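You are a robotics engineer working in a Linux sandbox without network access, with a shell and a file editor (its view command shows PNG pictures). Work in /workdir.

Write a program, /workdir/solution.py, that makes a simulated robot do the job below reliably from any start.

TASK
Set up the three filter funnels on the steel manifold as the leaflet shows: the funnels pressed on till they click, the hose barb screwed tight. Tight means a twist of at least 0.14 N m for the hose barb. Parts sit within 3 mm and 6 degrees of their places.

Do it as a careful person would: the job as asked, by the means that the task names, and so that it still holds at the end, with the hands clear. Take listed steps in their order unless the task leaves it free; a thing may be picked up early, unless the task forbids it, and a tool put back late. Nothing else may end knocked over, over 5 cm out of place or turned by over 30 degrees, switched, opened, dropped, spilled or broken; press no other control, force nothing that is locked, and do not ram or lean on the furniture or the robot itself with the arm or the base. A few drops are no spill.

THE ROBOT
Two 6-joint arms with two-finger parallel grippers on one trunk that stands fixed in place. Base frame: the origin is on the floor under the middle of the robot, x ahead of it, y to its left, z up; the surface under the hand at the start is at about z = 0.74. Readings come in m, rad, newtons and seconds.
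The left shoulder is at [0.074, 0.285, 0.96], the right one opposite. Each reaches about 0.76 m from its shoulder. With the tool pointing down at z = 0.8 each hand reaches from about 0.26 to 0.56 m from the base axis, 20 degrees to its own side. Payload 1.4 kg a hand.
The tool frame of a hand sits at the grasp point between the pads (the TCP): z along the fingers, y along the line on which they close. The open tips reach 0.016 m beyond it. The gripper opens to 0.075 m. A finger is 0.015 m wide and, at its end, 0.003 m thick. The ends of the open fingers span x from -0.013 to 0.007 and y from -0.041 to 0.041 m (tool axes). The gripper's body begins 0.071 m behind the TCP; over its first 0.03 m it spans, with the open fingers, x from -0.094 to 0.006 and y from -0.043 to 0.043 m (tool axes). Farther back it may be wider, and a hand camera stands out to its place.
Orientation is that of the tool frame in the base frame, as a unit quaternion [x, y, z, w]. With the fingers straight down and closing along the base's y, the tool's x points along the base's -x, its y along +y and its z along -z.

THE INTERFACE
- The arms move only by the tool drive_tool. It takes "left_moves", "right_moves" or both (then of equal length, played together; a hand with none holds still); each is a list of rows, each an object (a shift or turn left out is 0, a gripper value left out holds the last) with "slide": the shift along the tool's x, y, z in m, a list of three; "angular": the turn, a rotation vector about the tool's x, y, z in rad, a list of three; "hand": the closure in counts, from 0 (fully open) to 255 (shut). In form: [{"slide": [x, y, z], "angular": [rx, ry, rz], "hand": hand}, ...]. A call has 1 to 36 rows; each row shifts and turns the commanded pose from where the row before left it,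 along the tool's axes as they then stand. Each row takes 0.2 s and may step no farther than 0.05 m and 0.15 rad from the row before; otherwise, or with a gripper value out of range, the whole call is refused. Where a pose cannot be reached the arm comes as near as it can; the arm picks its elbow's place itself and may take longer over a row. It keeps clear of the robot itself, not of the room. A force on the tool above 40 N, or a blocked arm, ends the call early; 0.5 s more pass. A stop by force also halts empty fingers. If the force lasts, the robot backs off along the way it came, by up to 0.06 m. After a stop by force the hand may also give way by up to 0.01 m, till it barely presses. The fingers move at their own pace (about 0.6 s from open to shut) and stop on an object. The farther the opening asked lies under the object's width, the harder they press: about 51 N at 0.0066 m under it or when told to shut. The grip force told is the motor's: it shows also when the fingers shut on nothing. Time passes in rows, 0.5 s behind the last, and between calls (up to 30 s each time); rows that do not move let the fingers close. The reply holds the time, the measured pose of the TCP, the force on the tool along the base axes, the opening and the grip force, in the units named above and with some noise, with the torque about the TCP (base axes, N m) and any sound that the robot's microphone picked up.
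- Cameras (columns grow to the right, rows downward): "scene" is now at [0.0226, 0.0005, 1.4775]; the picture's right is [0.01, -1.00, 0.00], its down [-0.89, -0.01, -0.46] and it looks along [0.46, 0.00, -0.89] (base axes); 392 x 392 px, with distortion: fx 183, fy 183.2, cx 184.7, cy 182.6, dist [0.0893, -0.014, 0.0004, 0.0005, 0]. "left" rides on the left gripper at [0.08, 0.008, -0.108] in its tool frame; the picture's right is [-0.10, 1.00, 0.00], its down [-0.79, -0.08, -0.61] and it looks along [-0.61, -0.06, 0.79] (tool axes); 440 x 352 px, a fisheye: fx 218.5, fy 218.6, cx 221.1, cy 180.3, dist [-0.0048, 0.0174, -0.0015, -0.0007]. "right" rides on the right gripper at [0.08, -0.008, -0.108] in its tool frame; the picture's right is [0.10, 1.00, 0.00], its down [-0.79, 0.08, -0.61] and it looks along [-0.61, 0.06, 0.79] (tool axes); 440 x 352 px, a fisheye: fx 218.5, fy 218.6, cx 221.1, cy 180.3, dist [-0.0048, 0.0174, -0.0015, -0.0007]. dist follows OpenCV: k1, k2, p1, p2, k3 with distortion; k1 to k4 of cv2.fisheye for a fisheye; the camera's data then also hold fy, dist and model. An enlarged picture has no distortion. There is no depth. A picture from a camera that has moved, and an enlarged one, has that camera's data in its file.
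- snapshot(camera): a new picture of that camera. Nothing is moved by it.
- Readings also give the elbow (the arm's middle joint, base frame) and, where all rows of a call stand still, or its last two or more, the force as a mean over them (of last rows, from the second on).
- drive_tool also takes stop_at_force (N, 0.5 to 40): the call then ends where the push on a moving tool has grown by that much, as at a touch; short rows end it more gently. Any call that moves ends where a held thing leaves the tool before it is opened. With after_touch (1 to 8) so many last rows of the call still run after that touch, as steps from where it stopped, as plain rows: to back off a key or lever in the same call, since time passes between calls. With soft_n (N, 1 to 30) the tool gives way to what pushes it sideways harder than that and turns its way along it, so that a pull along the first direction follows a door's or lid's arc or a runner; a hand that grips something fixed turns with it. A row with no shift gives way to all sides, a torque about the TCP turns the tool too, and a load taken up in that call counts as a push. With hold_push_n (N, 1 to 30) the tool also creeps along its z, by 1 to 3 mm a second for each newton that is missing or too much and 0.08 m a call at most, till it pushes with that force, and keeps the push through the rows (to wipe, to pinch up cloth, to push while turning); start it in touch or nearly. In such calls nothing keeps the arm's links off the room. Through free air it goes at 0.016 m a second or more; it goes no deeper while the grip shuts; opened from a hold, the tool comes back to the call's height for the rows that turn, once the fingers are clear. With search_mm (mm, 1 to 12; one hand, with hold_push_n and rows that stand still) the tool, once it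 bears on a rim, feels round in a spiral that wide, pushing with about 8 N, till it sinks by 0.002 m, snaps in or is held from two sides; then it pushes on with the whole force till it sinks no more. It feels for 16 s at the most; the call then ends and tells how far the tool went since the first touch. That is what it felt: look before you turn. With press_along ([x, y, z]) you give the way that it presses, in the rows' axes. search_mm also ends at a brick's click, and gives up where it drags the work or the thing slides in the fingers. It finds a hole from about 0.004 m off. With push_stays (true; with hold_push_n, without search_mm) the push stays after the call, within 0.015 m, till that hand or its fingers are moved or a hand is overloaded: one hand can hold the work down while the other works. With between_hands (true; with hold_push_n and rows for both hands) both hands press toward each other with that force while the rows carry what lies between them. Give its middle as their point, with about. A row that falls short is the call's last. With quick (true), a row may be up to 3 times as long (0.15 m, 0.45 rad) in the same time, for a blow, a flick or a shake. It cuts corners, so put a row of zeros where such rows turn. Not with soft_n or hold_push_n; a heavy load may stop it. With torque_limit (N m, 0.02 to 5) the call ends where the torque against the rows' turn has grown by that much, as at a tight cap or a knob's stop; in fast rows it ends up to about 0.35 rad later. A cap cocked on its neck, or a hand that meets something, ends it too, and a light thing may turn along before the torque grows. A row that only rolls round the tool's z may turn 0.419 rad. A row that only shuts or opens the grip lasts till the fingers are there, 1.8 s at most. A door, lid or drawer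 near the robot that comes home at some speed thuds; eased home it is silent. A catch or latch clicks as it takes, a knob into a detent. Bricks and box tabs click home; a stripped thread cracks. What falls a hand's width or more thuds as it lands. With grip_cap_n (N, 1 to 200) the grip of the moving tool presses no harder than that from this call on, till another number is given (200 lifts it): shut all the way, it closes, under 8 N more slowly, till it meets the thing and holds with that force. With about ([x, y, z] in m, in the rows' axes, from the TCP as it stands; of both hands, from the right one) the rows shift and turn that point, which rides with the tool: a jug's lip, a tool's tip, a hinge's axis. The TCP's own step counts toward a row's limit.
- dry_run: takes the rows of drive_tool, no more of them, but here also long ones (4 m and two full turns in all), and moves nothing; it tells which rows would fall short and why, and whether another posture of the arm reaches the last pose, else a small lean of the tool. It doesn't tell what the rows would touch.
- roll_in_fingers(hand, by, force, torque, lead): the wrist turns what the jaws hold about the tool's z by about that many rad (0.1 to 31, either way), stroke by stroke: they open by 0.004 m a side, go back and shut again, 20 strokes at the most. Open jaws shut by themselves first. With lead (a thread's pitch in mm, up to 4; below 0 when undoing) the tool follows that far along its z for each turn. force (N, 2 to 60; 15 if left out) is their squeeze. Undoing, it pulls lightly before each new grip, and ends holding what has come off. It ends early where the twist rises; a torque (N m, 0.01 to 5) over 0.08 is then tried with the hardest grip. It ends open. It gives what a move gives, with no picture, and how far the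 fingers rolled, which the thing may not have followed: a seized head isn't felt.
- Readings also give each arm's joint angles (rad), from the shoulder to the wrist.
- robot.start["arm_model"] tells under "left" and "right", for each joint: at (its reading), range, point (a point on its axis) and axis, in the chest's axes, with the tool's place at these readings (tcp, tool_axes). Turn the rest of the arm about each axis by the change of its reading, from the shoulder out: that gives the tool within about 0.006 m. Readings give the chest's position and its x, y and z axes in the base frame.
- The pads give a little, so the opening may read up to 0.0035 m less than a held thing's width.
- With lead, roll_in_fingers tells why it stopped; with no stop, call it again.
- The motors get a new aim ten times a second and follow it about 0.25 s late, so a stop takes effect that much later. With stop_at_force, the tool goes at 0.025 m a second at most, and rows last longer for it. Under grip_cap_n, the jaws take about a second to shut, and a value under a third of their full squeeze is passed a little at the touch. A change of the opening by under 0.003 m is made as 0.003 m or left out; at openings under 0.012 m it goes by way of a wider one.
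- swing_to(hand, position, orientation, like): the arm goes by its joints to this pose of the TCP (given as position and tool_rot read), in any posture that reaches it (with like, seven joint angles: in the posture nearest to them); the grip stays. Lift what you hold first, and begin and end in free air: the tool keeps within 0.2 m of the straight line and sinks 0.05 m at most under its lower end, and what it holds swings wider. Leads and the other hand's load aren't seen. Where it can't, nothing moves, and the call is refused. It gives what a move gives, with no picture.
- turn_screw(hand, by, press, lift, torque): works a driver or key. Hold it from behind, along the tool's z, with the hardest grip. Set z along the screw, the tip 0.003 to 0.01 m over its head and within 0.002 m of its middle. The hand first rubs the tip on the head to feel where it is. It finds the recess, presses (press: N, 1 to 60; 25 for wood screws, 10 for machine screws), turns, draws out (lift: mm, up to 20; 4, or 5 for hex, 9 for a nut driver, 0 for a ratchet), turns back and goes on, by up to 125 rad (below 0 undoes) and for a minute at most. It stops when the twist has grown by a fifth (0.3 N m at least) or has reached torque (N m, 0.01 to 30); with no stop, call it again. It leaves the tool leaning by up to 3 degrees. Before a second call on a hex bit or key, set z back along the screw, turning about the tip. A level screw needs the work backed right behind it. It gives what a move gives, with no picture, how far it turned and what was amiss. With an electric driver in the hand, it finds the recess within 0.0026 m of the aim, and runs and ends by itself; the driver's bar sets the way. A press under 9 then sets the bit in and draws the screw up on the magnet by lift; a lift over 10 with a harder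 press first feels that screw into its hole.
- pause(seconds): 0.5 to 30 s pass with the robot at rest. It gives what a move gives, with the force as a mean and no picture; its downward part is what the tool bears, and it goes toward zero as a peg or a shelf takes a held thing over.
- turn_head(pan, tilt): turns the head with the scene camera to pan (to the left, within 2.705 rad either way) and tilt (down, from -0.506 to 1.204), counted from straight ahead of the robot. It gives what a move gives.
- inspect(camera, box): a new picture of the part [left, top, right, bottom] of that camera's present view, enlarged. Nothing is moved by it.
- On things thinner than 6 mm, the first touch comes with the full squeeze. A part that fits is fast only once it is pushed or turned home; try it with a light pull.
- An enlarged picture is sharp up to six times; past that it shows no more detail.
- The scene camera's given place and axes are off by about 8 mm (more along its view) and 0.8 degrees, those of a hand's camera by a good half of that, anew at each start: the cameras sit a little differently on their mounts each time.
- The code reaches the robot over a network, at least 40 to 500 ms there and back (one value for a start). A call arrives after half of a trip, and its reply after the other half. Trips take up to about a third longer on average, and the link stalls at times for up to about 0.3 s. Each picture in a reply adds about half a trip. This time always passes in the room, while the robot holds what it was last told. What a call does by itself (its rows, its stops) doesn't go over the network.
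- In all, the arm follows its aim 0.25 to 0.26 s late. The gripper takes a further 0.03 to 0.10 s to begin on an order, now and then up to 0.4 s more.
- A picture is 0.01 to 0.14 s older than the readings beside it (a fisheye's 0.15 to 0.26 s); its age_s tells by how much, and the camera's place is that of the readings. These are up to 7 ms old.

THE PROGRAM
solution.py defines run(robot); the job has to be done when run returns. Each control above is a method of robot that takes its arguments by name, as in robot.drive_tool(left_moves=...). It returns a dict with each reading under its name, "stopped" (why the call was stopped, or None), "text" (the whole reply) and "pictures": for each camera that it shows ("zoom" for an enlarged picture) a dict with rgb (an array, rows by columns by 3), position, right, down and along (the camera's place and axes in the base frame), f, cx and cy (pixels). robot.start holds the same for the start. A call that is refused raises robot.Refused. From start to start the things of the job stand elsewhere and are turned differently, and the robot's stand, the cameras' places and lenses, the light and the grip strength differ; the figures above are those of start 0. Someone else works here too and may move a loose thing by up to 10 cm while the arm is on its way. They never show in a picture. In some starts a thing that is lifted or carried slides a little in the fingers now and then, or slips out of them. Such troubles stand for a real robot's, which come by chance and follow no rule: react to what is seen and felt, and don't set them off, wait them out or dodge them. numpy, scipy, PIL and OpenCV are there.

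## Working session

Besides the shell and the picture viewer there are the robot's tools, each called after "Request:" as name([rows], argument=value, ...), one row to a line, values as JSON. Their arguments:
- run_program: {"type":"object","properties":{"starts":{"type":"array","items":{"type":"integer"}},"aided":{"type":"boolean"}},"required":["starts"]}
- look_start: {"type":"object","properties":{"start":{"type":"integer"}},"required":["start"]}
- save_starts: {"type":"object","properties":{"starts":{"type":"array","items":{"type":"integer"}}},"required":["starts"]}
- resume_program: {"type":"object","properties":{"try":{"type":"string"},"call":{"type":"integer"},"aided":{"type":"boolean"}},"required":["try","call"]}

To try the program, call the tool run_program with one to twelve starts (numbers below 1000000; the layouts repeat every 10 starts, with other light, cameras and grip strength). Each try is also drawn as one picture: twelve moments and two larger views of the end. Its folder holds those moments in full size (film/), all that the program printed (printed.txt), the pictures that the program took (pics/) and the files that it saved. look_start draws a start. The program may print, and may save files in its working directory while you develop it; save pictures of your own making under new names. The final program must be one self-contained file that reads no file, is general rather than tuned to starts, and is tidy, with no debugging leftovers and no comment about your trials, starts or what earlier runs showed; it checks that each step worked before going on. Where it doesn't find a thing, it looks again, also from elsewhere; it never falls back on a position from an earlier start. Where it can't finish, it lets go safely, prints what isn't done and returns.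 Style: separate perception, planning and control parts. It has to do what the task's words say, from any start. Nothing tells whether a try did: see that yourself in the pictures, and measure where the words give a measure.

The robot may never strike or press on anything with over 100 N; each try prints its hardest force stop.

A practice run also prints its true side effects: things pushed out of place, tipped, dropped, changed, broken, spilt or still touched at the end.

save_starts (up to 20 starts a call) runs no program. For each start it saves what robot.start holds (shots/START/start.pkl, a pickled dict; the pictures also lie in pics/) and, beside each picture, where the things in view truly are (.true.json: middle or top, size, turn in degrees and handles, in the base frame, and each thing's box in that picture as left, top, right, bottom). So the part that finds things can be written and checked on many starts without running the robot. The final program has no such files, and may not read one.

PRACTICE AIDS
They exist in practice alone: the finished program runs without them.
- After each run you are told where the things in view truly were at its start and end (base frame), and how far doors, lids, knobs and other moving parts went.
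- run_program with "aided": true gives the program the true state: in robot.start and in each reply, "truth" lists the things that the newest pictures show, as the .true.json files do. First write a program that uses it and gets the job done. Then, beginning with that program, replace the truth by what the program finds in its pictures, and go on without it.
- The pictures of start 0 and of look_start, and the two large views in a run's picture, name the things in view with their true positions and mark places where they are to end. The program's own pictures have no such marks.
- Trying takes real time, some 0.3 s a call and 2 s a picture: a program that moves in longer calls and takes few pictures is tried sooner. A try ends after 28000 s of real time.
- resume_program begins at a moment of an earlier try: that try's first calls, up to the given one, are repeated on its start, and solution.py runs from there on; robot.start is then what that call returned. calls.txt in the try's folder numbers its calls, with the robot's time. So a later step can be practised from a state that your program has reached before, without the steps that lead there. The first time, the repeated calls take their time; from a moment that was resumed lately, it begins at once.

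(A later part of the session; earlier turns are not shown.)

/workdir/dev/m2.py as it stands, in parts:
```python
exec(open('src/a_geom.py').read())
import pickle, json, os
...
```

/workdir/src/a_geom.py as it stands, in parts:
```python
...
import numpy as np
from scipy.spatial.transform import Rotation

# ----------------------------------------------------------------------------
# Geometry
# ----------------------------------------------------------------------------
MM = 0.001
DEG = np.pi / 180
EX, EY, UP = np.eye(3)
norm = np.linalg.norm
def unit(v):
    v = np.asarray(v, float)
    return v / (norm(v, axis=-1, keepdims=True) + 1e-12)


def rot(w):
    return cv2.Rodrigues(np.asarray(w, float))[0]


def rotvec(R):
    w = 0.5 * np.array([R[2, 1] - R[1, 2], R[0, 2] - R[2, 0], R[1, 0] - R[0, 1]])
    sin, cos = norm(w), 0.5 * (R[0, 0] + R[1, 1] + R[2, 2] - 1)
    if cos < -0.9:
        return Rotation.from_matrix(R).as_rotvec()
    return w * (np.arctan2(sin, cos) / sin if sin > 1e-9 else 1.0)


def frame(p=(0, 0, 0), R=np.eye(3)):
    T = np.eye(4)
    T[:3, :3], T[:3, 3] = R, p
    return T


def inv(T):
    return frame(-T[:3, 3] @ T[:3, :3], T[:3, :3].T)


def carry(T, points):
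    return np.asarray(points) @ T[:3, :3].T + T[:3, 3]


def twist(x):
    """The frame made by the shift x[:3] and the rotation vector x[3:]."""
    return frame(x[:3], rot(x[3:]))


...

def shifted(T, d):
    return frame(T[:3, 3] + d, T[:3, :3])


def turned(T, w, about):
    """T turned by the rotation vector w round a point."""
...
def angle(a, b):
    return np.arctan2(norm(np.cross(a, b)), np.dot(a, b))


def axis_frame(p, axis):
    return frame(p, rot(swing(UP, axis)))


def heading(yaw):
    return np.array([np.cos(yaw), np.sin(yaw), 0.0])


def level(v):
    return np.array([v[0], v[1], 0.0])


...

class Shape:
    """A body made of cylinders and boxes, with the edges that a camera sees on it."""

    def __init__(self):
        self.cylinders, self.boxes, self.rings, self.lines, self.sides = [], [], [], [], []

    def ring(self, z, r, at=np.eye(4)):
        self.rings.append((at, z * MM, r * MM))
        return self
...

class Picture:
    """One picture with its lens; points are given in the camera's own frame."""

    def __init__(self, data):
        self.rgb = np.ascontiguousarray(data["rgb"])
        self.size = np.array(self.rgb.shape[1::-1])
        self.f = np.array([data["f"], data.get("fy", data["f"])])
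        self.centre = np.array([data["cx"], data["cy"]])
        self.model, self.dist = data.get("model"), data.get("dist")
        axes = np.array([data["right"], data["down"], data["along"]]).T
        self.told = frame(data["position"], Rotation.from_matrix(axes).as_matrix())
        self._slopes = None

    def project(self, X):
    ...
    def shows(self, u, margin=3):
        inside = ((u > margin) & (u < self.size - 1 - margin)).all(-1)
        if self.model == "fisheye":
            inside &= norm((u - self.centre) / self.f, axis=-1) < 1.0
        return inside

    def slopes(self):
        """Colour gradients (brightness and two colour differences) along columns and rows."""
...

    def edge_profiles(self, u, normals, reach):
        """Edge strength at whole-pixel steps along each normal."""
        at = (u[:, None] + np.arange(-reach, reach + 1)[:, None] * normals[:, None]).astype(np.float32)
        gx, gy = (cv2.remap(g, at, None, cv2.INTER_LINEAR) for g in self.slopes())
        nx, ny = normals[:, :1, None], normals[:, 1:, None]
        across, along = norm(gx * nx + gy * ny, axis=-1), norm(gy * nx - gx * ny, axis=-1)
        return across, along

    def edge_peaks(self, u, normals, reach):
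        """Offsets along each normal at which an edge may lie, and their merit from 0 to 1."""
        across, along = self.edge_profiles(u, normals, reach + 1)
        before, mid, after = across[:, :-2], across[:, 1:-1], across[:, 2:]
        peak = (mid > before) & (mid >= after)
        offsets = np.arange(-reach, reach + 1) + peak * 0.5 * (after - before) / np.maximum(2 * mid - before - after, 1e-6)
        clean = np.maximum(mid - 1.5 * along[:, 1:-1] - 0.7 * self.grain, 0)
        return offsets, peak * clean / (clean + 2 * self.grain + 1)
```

```bash
cd /workdir
python3 - <<'E'
s=open('src/a_geom.py').read()
pic=s[s.index('class Picture'):]
open('dev/old_geom.py','w').write(s)
s=s[:s.index('class Shape')].replace('from scipy.spatial.transform','from scipy.spatial import ConvexHull\nfrom scipy.spatial.transform')
s+='''def ramp(x, low, high):
    return np.clip((x - low) / (high - low), 0, 1)


def adjoint(T):
    """The matrix that takes a twist in T's own axes to a twist in the outer frame."""
    A = np.zeros((6, 6))
    A[:3, :3] = A[3:, 3:] = T[:3, :3]
    A[:3, 3:] = np.cross(T[:3, 3], T[:3, :3].T).T
    return A


def spin(axis, angles):
    """Frames turned about one coordinate axis (0, 1 or 2), one for each angle."""
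    i, j = (axis + 1) % 3, (axis + 2) % 3
    T = np.zeros(np.shape(angles) + (4, 4))
    T[..., axis, axis] = T[..., 3, 3] = 1
    T[..., i, i] = T[..., j, j] = np.cos(angles)
    T[..., j, i] = np.sin(angles)
    T[..., i, j] = -T[..., j, i]
    return T


def between(A, B, shares):
    """Frames on the straight way from A to B."""
    w = rotvec(A[:3, :3].T @ B[:3, :3])
    return np.array([frame(A[:3, 3] + s * (B - A)[:3, 3], A[:3, :3] @ rot(s * w)) for s in shares])


class Shape:
    """A body of cylinders and convex blocks, with the edges that a camera sees on it.

    It is built in mm and answers in m.
    """

    def __init__(self):
        self.cylinders, self.blocks, self.rings, self.lines = [], [], [], []
        self.skin = np.zeros((0, 3))

    def _cover(self, points):
        self.skin = np.vstack([self.skin, points])
        self.low, self.high = self.skin.min(0), self.skin.max(0)
        self.middle = (self.low + self.high) / 2
        self.reach = norm(self.skin - self.middle, axis=1).max()

    def ring(self, z, r, at=np.eye(4)):
        self.rings.append((at, z * MM, r * MM))
        return self

    def polyline(self, points):
        self.lines += list(zip(np.array(points[:-1]) * MM, np.array(points[1:]) * MM))
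        return self

    def cylinder(self, z0, z1, r, at=np.eye(4), bevel=(0, 0), ends=(True, True)):
        """Adds a cylinder along the z axis of `at`; `ends` tells which rims show as edges."""
        self.cylinders.append((at, (z0 + bevel[0]) * MM, (z1 - bevel[1]) * MM, r * MM))
        for z, cut, inward, drawn in zip((z0, z1), bevel, (1, -1), ends):
            if drawn:
                self.ring(z + inward * cut, r, at)
            if drawn and cut:
                self.ring(z, r - cut, at)
        around = spin(2, np.linspace(0, 2 * np.pi, 16 if r > 12 else 8, endpoint=False))[:, :3, 0]
        heights = np.linspace(z0, z1, 2 + int((z1 - z0) / 20))
        self._cover(carry(at, np.vstack([r * around + z * UP for z in heights]) * MM))
        return self

    def block(self, corners, spacing=20):
        """Adds the convex hull of the corners; the skin gets points along its edges."""
        corners = np.array(corners) * MM
        hull = ConvexHull(corners)
        self.blocks.append(np.unique(hull.equations.round(7), axis=0))
        sides = {tuple(sorted(pair)) for face in hull.simplices for pair in itertools.combinations(face, 2)}
        for a, b in corners[np.array(sorted(sides))]:
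            corners = np.vstack([corners, np.linspace(a, b, 2 + int(norm(b - a) / (spacing * MM)))[1:-1]])
        self._cover(corners)
        return self

    def box(self, low, high, uprights=True, spacing=20):
        (x0, y0, z0), (x1, y1, z1) = low, high
        outline = [(x0, y0), (x1, y0), (x1, y1), (x0, y1)]
        self.polyline([(x, y, z1) for x, y in outline + outline[:1]])
        for x, y in outline if uprights else []:
            self.polyline([(x, y, z0), (x, y, z1)])
        return self.block(list(itertools.product(*zip(low, high))), spacing)

    def edges(self, eye, step):
        """Points and tangents on the creases and on the outline, as far as eye sees them."""
        points, tangents, lines = [], [], list(self.lines)
        for at, z, r in self.rings:
            a = np.linspace(0, 2 * np.pi, int(np.clip(2 * np.pi * r / step, 8, 90)), endpoint=False)
            c, s = np.cos(a)[:, None], np.sin(a)[:, None]
            points.append(at[:3, 3] + z * at[:3, 2] + r * (c * at[:3, 0] + s * at[:3, 1]))
            tangents.append(c * at[:3, 1] - s * at[:3, 0])
        for at, z0, z1, r in self.cylinders:
            e = (eye - at[:3, 3]) @ at[:3, :3]
            d = max(np.hypot(e[0], e[1]), r)
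            for a in np.arctan2(e[1], e[0]) + np.arccos(r / d) * np.array([-1, 1]) if d > 1.05 * r else []:
                lines.append(carry(at, r * heading(a) + np.outer([z0, z1], UP)))
        for a, b in lines:
            n = int(np.clip(norm(np.cross(b - a, unit(a + b - 2 * eye))) / step, 1, 60))
            points.append(a + (np.arange(n)[:, None] + 0.5) / n * (b - a))
            tangents.append(np.tile(unit(b - a), (n, 1)))
        points, tangents = np.vstack(points), np.vstack(tangents)
        seen = ~self.hides(eye, points, -0.15 * MM)
        return points[seen], tangents[seen]

    def hides(self, eye, points, grow):
        """Which points lie behind this body, grown by `grow`, as seen from eye."""
        hidden = np.zeros(len(points), bool)
        for at, z0, z1, r in self.cylinders:
            e = (eye - at[:3, 3]) @ at[:3, :3]
            d = (points - eye) @ at[:3, :3] + 1e-12
            a, b = d[:, 0] ** 2 + d[:, 1] ** 2, d[:, :2] @ e[:2]
            disc = b * b - a * (e[:2] @ e[:2] - (r + grow) ** 2)
            root = np.sqrt(np.maximum(disc, 0))
            t0, t1 = (z0 - grow - e[2]) / d[:, 2], (z1 + grow - e[2]) / d[:, 2]
            enter = np.maximum((-b - root) / a, np.minimum(t0, t1))
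            leave = np.minimum((-b + root) / a, np.maximum(t0, t1))
            hidden |= (disc > 0) & (np.maximum(enter, 0) < np.minimum(leave, 1))
        for planes in self.blocks:
            rate = (points - eye) @ planes[:, :3].T + 1e-12
            t = (grow - planes[:, 3] - planes[:, :3] @ eye) / rate
            hidden |= np.where(rate < 0, t, 0).max(1, initial=0) < np.where(rate > 0, t, 1).min(1, initial=1)
        return hidden

    def distance(self, points):
        """A lower bound on each point's signed distance from the body."""
        best = np.full(len(points), np.inf)
        for planes in self.blocks:
            best = np.minimum(best, (planes[:, :3] @ points.T + planes[:, 3:]).max(0))
        for at, z0, z1, r in self.cylinders:
            p = (points - at[:3, 3]) @ at[:3, :3]
            a, b = np.hypot(p[:, 0], p[:, 1]) - r, np.maximum(z0 - p[:, 2], p[:, 2] - z1)
            best = np.minimum(best, np.where(np.minimum(a, b) > 0, np.hypot(a, b), np.maximum(a, b)))
        return best
'''
s=s.replace('''def shifted(T, d):
    return frame(T[:3, 3] + d, T[:3, :3])
''','''def shifted(T, d):
    T = np.array(T)
    T[..., :3, 3] += d
    return T
''')
open('src/a_geom.py','w').write(s)
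open('src/d_pic.py','w').write('''

# ----------------------------------------------------------------------------
# Perception
# ----------------------------------------------------------------------------
'''+pic)
E
sed -i 's#src/a_geom.py#dev/old_geom.py#' dev/m2.py
cat > src/b_models.py <<'E'


# ----------------------------------------------------------------------------
# Models of the kit and of the robot
# ----------------------------------------------------------------------------
class Site:
    """Where the fingers may take a part: height on its axis, width there and spot on the pads.

    With the fingers along the axis, that spot stays `shy` short of the height.
    """

    def __init__(self, height, width, shy=0, pad=(0, 0, 9), cost=0.0):
        self.height, self.width, self.shy, self.pad = height * MM, width * MM, shy * MM, np.array(pad) * MM
        self.cost = cost


class Kind:
    """One sort of part. All are round; z runs from the foot up the axis."""

    def __init__(self, name, shape, paint, rests, sites, seat, depth, push):
        self.name, self.shape, self.sites = name, shape, sites
        self.height, self.radius = shape.high[2], shape.high[0]
        self.paint = paint                  # the colour of each cylinder
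        self.rests = np.array(rests) * DEG  # tilts at which it can lie still
        self.seat = seat * MM               # height of its foot in the finished manifold
        self.depth = depth * MM             # how far it goes into its seat
        self.push = push                    # newtons that bring it home


BASE = Kind("filter base",
            Shape().cylinder(0, 27, 13.45, bevel=(2, 0), ends=(True, False)).cylinder(26.8, 34.6, 27)
            .cylinder(34.6, 43, 22.7).ring(43, 5.4),
            ("dark", "blue", "blue"), (0, 62, 180), [Site(31, 54, 2), Site(12, 27, cost=1)], 43, 17, 10)
SUPPORT = Kind("filter support",
               Shape().cylinder(0, 11.7, 5, ends=(True, False)).cylinder(11.7, 19, 20),
               ("white", "white"), (0, 35, 90, 180), [Site(15.3, 40, 4.5)], 74, 12, 6)
FUNNEL = Kind("filter funnel",
              Shape().cylinder(0, 12.1, 28).cylinder(12.1, 70, 26.1, ends=(False, True)),
              ("dark", "amber"), (0, 91, 180), [Site(42, 52.2, 3, (-3, 0, 0)), Site(54, 52.2, 3, (0, 0, 7), 0.6)], 78, 15, 25)
LID = Kind("funnel lid",
           Shape().cylinder(0, 8.5, 24, ends=(False, False)).cylinder(8.5, 10, 28.5, ends=(False, True))
           .cylinder(10, 25, 8, bevel=(0, 1.5)),
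           ("white", "white", "white"), (0, 18, 144, 180), [Site(19, 16, 3.5), Site(9, 57, 2, cost=1.5)], 142, 6, 6)
BARB = Kind("hose barb",
            Shape().cylinder(0, 10.1, 5, bevel=(1, 0), ends=(True, False)).cylinder(10.1, 21.9, 12.8)
            .cylinder(21.9, 48, 4.2, ends=(False, True)),
            ("amber", "amber", "amber"), (0, 52, 90, 108), [Site(16, 26, 2)], 44, 10, 5)
STEPS = (BASE, SUPPORT, FUNNEL, LID, BARB)

TABLE_HEIGHT, BOARD_THICKNESS = 0.74, 8 * MM
CUPS, PORT = (-100 * MM, 0.0, 100 * MM), -172 * MM
HOLDERS = ((-105.1, -60), (-105.1, 40.1), (-105.1, 140.2), (-30, 325.3))


def board_shape():
    shape = Shape().box((-165, -380, -8), (165, 380, 0), uprights=False, spacing=60)
    for x, y in HOLDERS:
        shape.box((x - 12.6, y - 12.6, 0), (x + 12.6, y + 12.6, 13)).ring(13, 5.4, frame([x * MM, y * MM, 0]))
    return shape


def manifold_shape():
    shape = Shape().cylinder(-189, 160, 13, axis_frame([0, 0, 26 * MM], EY))
    for y in (-140, 145):
        shape.box((-55, y - 6.5, 0), (55, y + 6.5, 21.7))
    for y in CUPS:
        shape.cylinder(42.3, 60, 18.4, frame(y * EY)).ring(60, 14.4, frame(y * EY))
    return shape.cylinder(36, 54, 11, frame(PORT * EY), ends=(False, True)).ring(54, 5.4, frame(PORT * EY))


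def finger_shape(side):
    """One finger in the tool frame, with its pad at y = 0."""
    cuts = [(15.6, -5, 3), (-11, -28, 7), (-37, -56, 17), (-50, -92, 23), (-66, -94, 23)]
    slices = [[(x, side * y, z) for x in (6.3, back) for y in (0, thick)] for z, back, thick in cuts]
    shape = Shape()
    for a, b, spacing in zip(slices, slices[1:], (6, 14, 30, 40)):
        shape.block(a + b, spacing)
    return shape


def finger_outline(width):
    """The outline of both fingers as the hand's own camera sees it."""
    line = np.array([(6.7, 22.3, -48.1), (6.6, 9.4, -17.3), (6.3, 7.4, -11.3), (6.3, 2.6, 15.6), (5.4, 0.2, 15.6),
                     (-4.8, 0.1, 15.5), (-16.3, 0, 2.3), (-29.7, 0.9, -12.9), (-52.2, 2.5, -36.7)])
    line[:, 1] += width / MM / 2
    return Shape().polyline(line).polyline(line * (1, -1, 1)).block(np.vstack([np.zeros(3), np.eye(3)]))


FINGERS = {side: finger_shape(side) for side in (1, -1)}
PALM = (Shape().box((-94, -44, -92), (6, 44, -64), spacing=30)
        .cylinder(-200, -92, 32, frame([-44 * MM, 0, 0]))
        .box((-15, -13, -128), (75, 13, -110), spacing=30).box((68, -22, -135), (105, 22, -99)))
LIMB = Shape().cylinder(-40, 300, 55)


class Arm:
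    """Kinematics of one arm. Its joints: swivel, shoulder, elbow, wrist, side tilt and roll."""

    STIFFNESS = np.array([75, 75, 75, 11, 11, 11])   # N m / rad
    LEAST_ELBOW_BEND = 0.2

    def __init__(self, model, chest):
        used = [j for j, axis in enumerate(model["axis"]) if norm(axis) > 0.5]
        points, axes = np.array(model["point"])[used] + chest, unit(np.array(model["axis"])[used])
        tool = frame(model["tcp"] + chest, Rotation.from_matrix(np.transpose(model["tool_axes"])).as_matrix())
        wrist = points[5] + axes[5] * ((points[4] - points[5]) @ axes[5])
        self.base = level(points[0]) + points[1, 2] * UP
        self.offset = norm(points[1] - self.base)
        self.links = norm([points[2] - points[1], points[3] - points[2], wrist - points[3]], axis=1)
        self.tcp = (tool[:3, 3] - wrist) @ tool[:3, :3]
        q = self.joints(tool)
        sense = np.sign((self.screws(q)[3:].T * axes).sum(1))
        room = np.array(model["range"])[used] - np.array(model["at"])[used, None]
        self.limits = np.sort(q[:, None] + sense[:, None] * room)
        self.limits[2, 0] = self.LEAST_ELBOW_BEND

    def joints(self, T):
        """Joint angles for tool poses; beyond reach, the elbow comes out straight."""
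        wrist = T[..., :3, 3] - T[..., :3, :3] @ self.tcp - self.base
        swivel = np.arctan2(wrist[..., 1], wrist[..., 0])
        R = spin(2, -swivel) @ T
        pitch = np.arctan2(R[..., 0, 2], R[..., 2, 2]) % (2 * np.pi)
        tilt, roll = np.arcsin(np.clip(-R[..., 1, 2], -1, 1)), np.arctan2(R[..., 1, 0], R[..., 1, 1])
        upper, fore, last = self.links
        out = np.hypot(wrist[..., 0], wrist[..., 1]) - self.offset - last * np.sin(pitch)
        up = wrist[..., 2] - last * np.cos(pitch)
        elbow = np.arccos(np.clip((out ** 2 + up ** 2 - upper ** 2 - fore ** 2) / (2 * upper * fore), -1, 1))
        shoulder = np.arctan2(out, up) - np.arctan2(fore * np.sin(elbow), upper + fore * np.cos(elbow))
        return np.stack([swivel, shoulder, elbow, pitch - shoulder - elbow, tilt, roll], -1)

    def knuckles(self, q):
        """The shoulder, the elbow and the two wrist points."""
        lean = np.cumsum(q[..., 1:4], -1)
        out = self.offset + np.insert(np.cumsum(self.links * np.sin(lean), -1), 0, 0, -1)
        up = np.insert(np.cumsum(self.links * np.cos(lean), -1), 0, 0, -1)
        return self.base + np.stack([out * np.cos(q[..., :1]), out * np.sin(q[..., :1]), up], -1)

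    def pose(self, q):
        T = spin(2, q[..., 0]) @ spin(1, q[..., 1:4].sum(-1)) @ spin(0, q[..., 4]) @ spin(2, q[..., 5])
        T[..., :3, 3] = self.knuckles(q)[..., 3, :] + T[..., :3, :3] @ self.tcp
        return T

    def screws(self, q):
        """The twist of the tool in the base frame per turn of each joint, as columns."""
        across = heading(q[0] + np.pi / 2)
        side = (spin(2, q[0]) @ spin(1, q[1:4].sum()))[:3, 0]
        axes = np.array([UP, across, across, across, side, self.pose(q)[:3, 2]])
        points = np.vstack([self.base, self.knuckles(q)[[0, 1, 2, 3, 3]]])
        return np.vstack([np.cross(points, axes).T, axes.T])

    def room(self, q):
        """How far the nearest joint is from its limit."""
        return np.minimum(q - self.limits[:, 0], self.limits[:, 1] - q).min(-1)
E
python3 - <<'E'
s=open('/workdir/src/d_pic.py').read()
s=s[:s.index('    def edge_profiles')]
s=s.replace("        self._slopes = None\n","        self._slopes, self._edge_maps, self.grain = None, {}, None\n")
s+='''    def edge_peaks(self, u, normals, reach):
        """Offsets along each normal at which an edge may lie, and their merit from 0 to 1."""
        at = (u[:, None] + np.arange(-reach - 1, reach + 2)[:, None] * normals[:, None]).astype(np.float32)
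        gx, gy = (cv2.remap(g, at, None, cv2.INTER_LINEAR) for g in self.slopes())
        nx, ny = normals[:, :1, None], normals[:, 1:, None]
        across, along = norm(gx * nx + gy * ny, axis=-1), norm(gy * nx - gx * ny, axis=-1)
        before, mid, after = across[:, :-2], across[:, 1:-1], across[:, 2:]
        peak = (mid > before) & (mid >= after)
        fine = peak * 0.5 * (after - before) / np.maximum(2 * mid - before - after, 1e-6)
        return np.arange(-reach, reach + 1) + fine, peak * self._merit(mid, along[:, 1:-1])

    def _merit(self, across, along):
        clean = np.maximum(across - 1.5 * along - 0.7 * self.grain, 0)
        return clean / (clean + 1.5 * self.grain + 1)

    def edge_maps(self, shrink):
        """Edge merit for each of eight directions, at a reduced size."""
        if shrink not in self._edge_maps:
            gx, gy = self.slopes()
            xx, xy, yy = (np.einsum("ijk,ijk->ij", a, b) for a, b in ((gx, gx), (gx, gy), (gy, gy)))
            turns = [(float(np.cos(a)), float(np.sin(a))) for a in np.arange(8) * np.pi / 8]
            power = [np.sqrt(np.abs(xx * c * c + xy * 2 * c * s + yy * s * s)) for c, s in turns]
            maps = [self._merit(power[k], power[k - 4]) for k in range(8)]
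            maps = [cv2.GaussianBlur(m, (0, 0), 0.8 * shrink)[::shrink, ::shrink] for m in maps]
            self._edge_maps[shrink] = np.minimum(np.array(maps) * (0.7 + 0.3 * shrink), 0.8)
        return self._edge_maps[shrink]


def direction_bins(normals):
    return np.round(np.arctan2(normals[:, 1], normals[:, 0]) * 8 / np.pi).astype(int) % 8


def slide_template(maps, layers, u, reach):
    """The sum of maps[layer] over the points u, for every shift of up to `reach` pixels."""
    total = np.zeros((2 * reach + 1, 2 * reach + 1), np.float32)
    corner = np.round(u).astype(int) - reach
    start, stop = np.maximum(corner, 0), np.minimum(corner + len(total), maps.shape[:0:-1])
    table = np.column_stack([layers, start, stop, start - corner, stop - corner])[(stop > start).all(1)]
    for layer, x0, y0, x1, y1, a0, b0, a1, b1 in table.tolist():
        total[b0:b1, a0:a1] += maps[layer, y0:y1, x0:x1]
    return total


class Belief:
    """A Kalman filter over the poses of things and cameras and the errors of the arms."""

    def __init__(self):
        self.members, self.cov = [], np.zeros((0, 0))

    def enrol(self, member, sigma):
        span = slice(len(self.cov), len(self.cov) + len(sigma))
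        self.members.append(member)
        self.cov = np.pad(self.cov, (0, len(sigma)))
        self.loosen(span, sigma)
        return span

    def loosen(self, span, sigma, keep=1.0, axes=None):
        """Keeps a share of what is known of these unknowns and adds new doubt along the axes."""
        self.cov[span] *= np.reshape(keep, (-1, 1))
        self.cov[:, span] *= keep
        doubt = np.diag(sigma) if axes is None else axes * sigma
        self.cov[span, span] += doubt @ doubt.T

    def update(self, B, spread, z, information):
        """Takes in the best fit z of B @ error, whose prior covariance was `spread`."""
        gain = self.cov @ B.T
        step = gain @ np.linalg.solve(spread, z)
        self.cov = self.cov - gain @ information @ np.linalg.solve(np.eye(len(z)) + spread @ information, gain.T)
        self.cov = (self.cov + self.cov.T) / 2
        for member in self.members:
            member.correct(step[member.span])


def doubt(mm, degrees):
    """Standard deviations of a pose."""
    return np.concatenate([np.broadcast_to(mm, 3) * MM, np.broadcast_to(degrees, 3) * DEG])


class Body:
    """Something with an uncertain pose, which may ride on another body or on a tool."""

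    def __init__(self, belief, local, sigma, parent=None, shape=None):
        self.belief, self.local, self.parent, self.shape = belief, local, parent, shape
        self.span = belief.enrol(self, sigma)

    @property
    def pose(self):
        return self.local if self.parent is None else self.parent.pose @ self.local

    @property
    def middle(self):
        return carry(self.pose, self.shape.middle)

    def correct(self, step):
        self.local = self.local @ twist(step)

    def screws(self):
        """Its twist in the base frame per unit of each unknown of the belief."""
        J = np.zeros((6, len(self.belief.cov))) if self.parent is None else self.parent.screws()
        J[:, self.span] += adjoint(self.pose)
        return J

    def loosen(self, sigma, axes=None, keep=1.0):
        """Adds doubt along the axes of a frame: by default the base's, at the body's middle."""
        axes = frame(self.middle) if axes is None else axes
        self.belief.loosen(self.span, sigma, keep, adjoint(inv(self.pose) @ axes))

    def put(self, pose, sigma, parent=None, axes=None):
        self.parent, self.local = parent, pose if parent is None else inv(parent.pose) @ pose
        self.loosen(sigma, axes, keep=0.0)


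class Part(Body):
    """A part of the kit: lost, loose, held or seated."""

    def __init__(self, belief, kind):
        super().__init__(belief, np.eye(4), doubt(1, 1), shape=kind.shape)
        self.kind, self.state = kind, "lost"


class Tool:
    """Where a gripper truly is: its reading, corrected by what the cameras taught about the arm."""

    PLAY = np.array([0.1, 0.04, 0.05, 0.1, 0.15, 0.2]) * DEG
    BACKLASH = np.array([0.13, 0, 0, 0, 0.05, 0.1]) * DEG
    USUAL = np.array([0, 0.5, 1.2, 1.1, 0, 0])

    def __init__(self, belief, arm, told, width):
        self.belief, self.arm, self.width = belief, arm, width
        self.q, self.base, self.slack = arm.joints(told), np.eye(4), np.zeros(6)
        self.weights = np.concatenate([np.zeros(18), np.array([1.2, 0.5, 0.8, -0.22]) * DEG])
        offsets, gains, sags = [0.5, 1.5, 1.5, 3, 1.5, 2.5], [0.15, 0.3, 0.3, 0.3, 0.3, 0.15], [0.8, 0.3, 0.3, 0.12]
        self.span = belief.enrol(self, np.concatenate([self.PLAY, np.array(offsets + gains + sags) * DEG,
                                                       doubt((12, 6, 8), (0.3, 0.7, 0.5))]))
        self._refresh()
        B = (adjoint(inv(self.pose)) @ self.screws())[:3]
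        belief.update(B, B @ belief.cov @ B.T, np.zeros(3), np.eye(3) / (7 * MM) ** 2)

    def _terms(self, q):
        """Joint errors per unit of each weight: play, offsets, gains and sag under gravity."""
        terms = np.zeros(q.shape + (22,))
        j, hand_out = np.arange(6), np.sin(q[..., 1:4].sum(-1))
        terms[..., j, j] = terms[..., j, j + 6] = 1
        terms[..., j, j + 12] = q - self.USUAL
        terms[..., 2, 18] = np.sin(q[..., 1] + q[..., 2]) - 0.9
        terms[..., 2, 19] = terms[..., 3, 20] = hand_out
        terms[..., 4, 21] = np.tanh(q[..., 4] / 0.06)
        return terms

    def poses(self, q):
        """True poses at joint readings q."""
        return self.base @ self.arm.pose(q + self._terms(q) @ self.weights + self.slack)

    def joints(self, poses):
        """Joint readings at which the tool truly has these poses."""
        q = true = self.arm.joints(inv(self.base) @ poses)
        for _ in range(2):
            q = true - self._terms(q) @ self.weights - self.slack
        return q

    def _refresh(self):
        self.pose = self.poses(self.q)

    def follow(self, q):
        """The joints have moved on to q, so the play in them has settled anew."""
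        keep = np.exp(-np.abs(q - self.q) / 0.05)
        self.belief.loosen(slice(self.span.start, self.span.start + 6), self.PLAY * np.sqrt(1 - keep ** 2), keep)
        self.weights[:6] *= keep
        self.slack = np.clip(self.slack - 0.5 * (q - self.q), -self.BACKLASH, self.BACKLASH)
        self.q = q
        self._refresh()

    def correct(self, step):
        self.weights = self.weights + step[:22]
        self.base = self.base @ frame(self.arm.base) @ twist(step[22:]) @ frame(-self.arm.base)
        self._refresh()

    def screws(self):
        J, terms = np.zeros((6, len(self.belief.cov))), self._terms(self.q)
        joints = adjoint(self.base) @ self.arm.screws(self.q + terms @ self.weights)
        J[:, self.span] = np.hstack([joints @ terms, adjoint(self.base @ frame(self.arm.base))])
        return J

    def solids(self, limbs=True):
        """Shapes and poses of the gripper and, if asked, of the arm."""
        solids = [(shape, self.pose @ frame(side * self.width / 2 * EY)) for side, shape in FINGERS.items()]
        points = self.arm.knuckles(self.q) if limbs else []
        return solids + [(PALM, self.pose)] + [(LIMB, axis_frame(a, b - a)) for a, b in zip(points[:2], points[1:])]


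class Sighting:
    """The edges of one body as a picture should show them; z is a twist of the body."""

    def __init__(self, picture, camera, shape, pose, screens=(), spacing=5):
        self.picture, self.relative = picture, inv(camera) @ pose
        eye = camera[:3, 3]
        step = spacing * max(0.1, norm(carry(pose, shape.middle) - eye)) / picture.f[0]
        points, tangents = shape.edges(carry(inv(pose), eye), step)
        ahead = carry(self.relative, points)
        seen = picture.shows(picture.project(ahead)) & (ahead[:, 2] > 0.03)
        for screen, at in screens:
            if seen.any():
                back = inv(at)
                seen[seen] = ~screen.hides(carry(back, eye), carry(back @ pose, points[seen]), -0.15 * MM)
        self.points, self.tangents, self.share = points[seen], tangents[seen], seen.mean()

    def project(self, z=np.zeros(6)):
        """Pixels and normals of the edge points."""
        T = self.relative @ twist(z)
        u = self.picture.project(carry(T, self.points))
        along = unit(self.picture.project(carry(T, self.points + 1e-4 * self.tangents)) - u)
        return u, along[:, ::-1] * (-1, 1)

    def flow(self, z=np.zeros(6)):
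        """How the pixels move with z."""
        T = self.relative @ twist(z)
        X = carry(T, self.points)
        g = (self.picture.project(X[:, None] + 1e-6 * T[:3, :3].T) - self.picture.project(X)[:, None]) / 1e-6
        g = g.transpose(0, 2, 1)
        return np.concatenate([g, np.cross(self.points[:, None], g)], -1)


class EdgeFit:
    """Finds the twists, given their prior covariance, that lay sightings on a picture's edges."""

    WEIGHT = 0.15   # neighbouring edge points err together, so each counts for less than one

    def __init__(self, sightings, spread):
        self.sightings, self.spread, self.picture = sightings, spread, sightings[0].picture
        self.prior = np.linalg.inv(spread)
        fits = [self._refine(z) for z in self._starts()]
        self.score, self.z, self.information, self.merits = max(fits, key=lambda fit: fit[0])
        self.quality = float(np.mean(self.merits > 0.12))

    def _linearise(self, z):
        twists = z.reshape(-1, 6)
        u, normals = (np.vstack(a) for a in zip(*[s.project(t) for s, t in zip(self.sightings, twists)]))
        flow, row = np.zeros((len(u), 2, len(z))), 0
        for k, (s, t) in enumerate(zip(self.sightings, twists)):
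            flow[row:row + len(s.points), :, 6 * k:6 * k + 6] = s.flow(t)
            row += len(s.points)
        return u, normals, flow

    def _starts(self):
        """Rough fits: samples of the prior, each slid over the picture to where it fits best."""
        zero = np.zeros(len(self.spread))
        u, normals, flow = self._linearise(zero)
        drift = flow.mean(0)
        shifts = drift @ self.spread @ drift.T + 1e-6 * np.eye(2)
        gain = self.spread @ drift.T @ np.linalg.inv(shifts)
        samples = np.random.default_rng(0).standard_normal((400, len(zero))) @ np.linalg.cholesky(self.spread).T
        samples = np.vstack([zero, 1.2 * (samples - samples @ drift.T @ gain.T)])
        few = slice(None, None, 1 + len(u) // 160)
        bends = samples @ np.einsum("nij,ni->nj", flow[few], normals[few]).T
        reach = min(3.5 * np.sqrt(np.linalg.eigvalsh(shifts)[1]) + 1, 150)
        shrink = 1 if reach < 15 else 2 if reach < 50 else 3
        grid = np.arange(-int(reach / shrink), int(reach / shrink) + 1) * shrink
        grid = np.stack(np.meshgrid(grid, grid), -1)
        unlikely = np.einsum("abi,ij,abj->ab", grid, np.linalg.inv(shifts + np.eye(2)), grid)
        found, apart = [], np.full(len(samples), np.inf)
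        while len(found) < 60 and apart.max() > 1.2 * shrink:
            k = np.argmax(apart > max(1.2 * shrink, np.median(apart))) if found else 0
            apart = np.minimum(apart, np.sqrt(np.mean((bends - bends[k]) ** 2, 1)))
            fit = slide_template(self.picture.edge_maps(shrink), direction_bins(normals[few]),
                                 (u + flow @ samples[k])[few] / shrink, len(grid) // 2)
            fit = fit / len(u[few]) - 0.004 * (unlikely + min(samples[k] @ self.prior @ samples[k], 6))
            best = np.unravel_index(fit.argmax(), fit.shape)
            found.append((fit[best], samples[k] + gain @ grid[best]))
        return [z for _, z in sorted(found, key=lambda f: -f[0])[:3]] + [zero]

    def _refine(self, z):
        for reach, widths in ((7, (3, 2.5, 2)), (5, (2, 1.5, 1.2)), (3, (1, 0.8, 0.8))):
            u, normals, flow = self._linearise(z)
            A, rows, z0 = np.einsum("nij,ni->nj", flow, normals), np.arange(len(u)), z
            offsets, merits = self.picture.edge_peaks(u, normals, reach)
            for width in np.repeat(widths, 2):
                near = merits * np.exp(-0.5 * ((offsets - (A @ (z - z0))[:, None]) / width) ** 2)
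                chosen = near.argmax(1)
                weighted = A.T * (near[rows, chosen] * self.WEIGHT / min(width, 1.5) ** 2)
                information = weighted @ A
                z = np.linalg.solve(information + self.prior, weighted @ (offsets[rows, chosen] + A @ z0))
        merits = near[rows, chosen]
        return np.sqrt(merits).sum() - z @ self.prior @ z, z, information, merits
'''
open('/workdir/src/d_pic.py','w').write(s)
E
```

```text
(no output)
```

```bash
cd /workdir && ls -la . src dev && wc -l src/*.py dev/*.py
```

```text
.:
total 52
drwxr-xr-x  9 agent agent 4096 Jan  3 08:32 .
drwxr-xr-x 22 root  root  4096 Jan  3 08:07 ..
drwxr-xr-x  2 agent agent 4096 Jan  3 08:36 dev
-rw-r--r--  1 agent agent  784 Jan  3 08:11 mont.py
drwxr-xr-x  2 agent agent 4096 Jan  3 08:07 pics
drwxr-xr-x 20 agent agent 4096 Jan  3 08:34 runs
drwxr-xr-x 22 agent agent 4096 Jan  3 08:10 shots
-rw-r--r--  1 agent agent 6897 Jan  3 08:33 solution.py
drwxr-xr-x  2 agent agent 4096 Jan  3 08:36 src
drwxr-xr-x  3 agent agent 4096 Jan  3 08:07 start0
drwxr-xr-x  2 agent agent 4096 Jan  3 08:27 tmp

dev:
total 100
drwxr-xr-x 2 agent agent 4096 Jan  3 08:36 .
drwxr-xr-x 9 agent agent 4096 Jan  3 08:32 ..
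-rw-r--r-- 1 agent agent 1211 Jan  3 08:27 S.json
-rw-r--r-- 1 agent agent 1130 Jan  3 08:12 e1.py
-rw-r--r-- 1 agent agent 1706 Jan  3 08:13 e2.py
-rw-r--r-- 1 agent agent 1379 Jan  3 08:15 e3.py
-rw-r--r-- 1 agent agent  651 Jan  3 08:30 e4.py
-rw-r--r-- 1 agent agent 1313 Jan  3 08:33 e5.py
-rw-r--r-- 1 agent agent 5584 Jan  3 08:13 kin.py
-rw-r--r-- 1 agent agent 1206 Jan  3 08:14 m1.py
-rw-r--r-- 1 agent agent  919 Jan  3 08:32 m10.py
-rw-r--r-- 1 agent agent 2632 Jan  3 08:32 m11.py
-rw-r--r-- 1 agent agent 5735 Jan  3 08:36 m2.py
-rw-r--r-- 1 agent agent  714 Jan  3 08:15 m3.py
-rw-r--r-- 1 agent agent 1150 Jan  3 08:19 m4.py
-rw-r--r-- 1 agent agent 3060 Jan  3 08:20 m5.py
-rw-r--r-- 1 agent agent 1281 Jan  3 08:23 m6.py
-rw-r--r-- 1 agent agent 1238 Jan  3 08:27 m7.py
-rw-r--r-- 1 agent agent 1854 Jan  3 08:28 m8.py
-rw-r--r-- 1 agent agent  543 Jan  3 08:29 m9.py
-rw-r--r-- 1 agent agent 9543 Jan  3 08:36 old_geom.py

src:
total 48
drwxr-xr-x 2 agent agent  4096 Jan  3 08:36 .
drwxr-xr-x 9 agent agent  4096 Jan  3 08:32 ..
-rw-r--r-- 1 agent agent  8553 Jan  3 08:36 a_geom.py
-rw-r--r-- 1 agent agent  7972 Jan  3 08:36 b_models.py
-rw-r--r-- 1 agent agent 16456 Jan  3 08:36 d_pic.py
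  232 src/a_geom.py
  153 src/b_models.py
  332 src/d_pic.py
   18 dev/e1.py
   20 dev/e2.py
   27 dev/e3.py
   15 dev/e4.py
   21 dev/e5.py
  117 dev/kin.py
   20 dev/m1.py
   12 dev/m10.py
   44 dev/m11.py
   93 dev/m2.py
   13 dev/m3.py
   19 dev/m4.py
   53 dev/m5.py
   22 dev/m6.py
   21 dev/m7.py
   27 dev/m8.py
    8 dev/m9.py
  238 dev/old_geom.py
 1505 total
```

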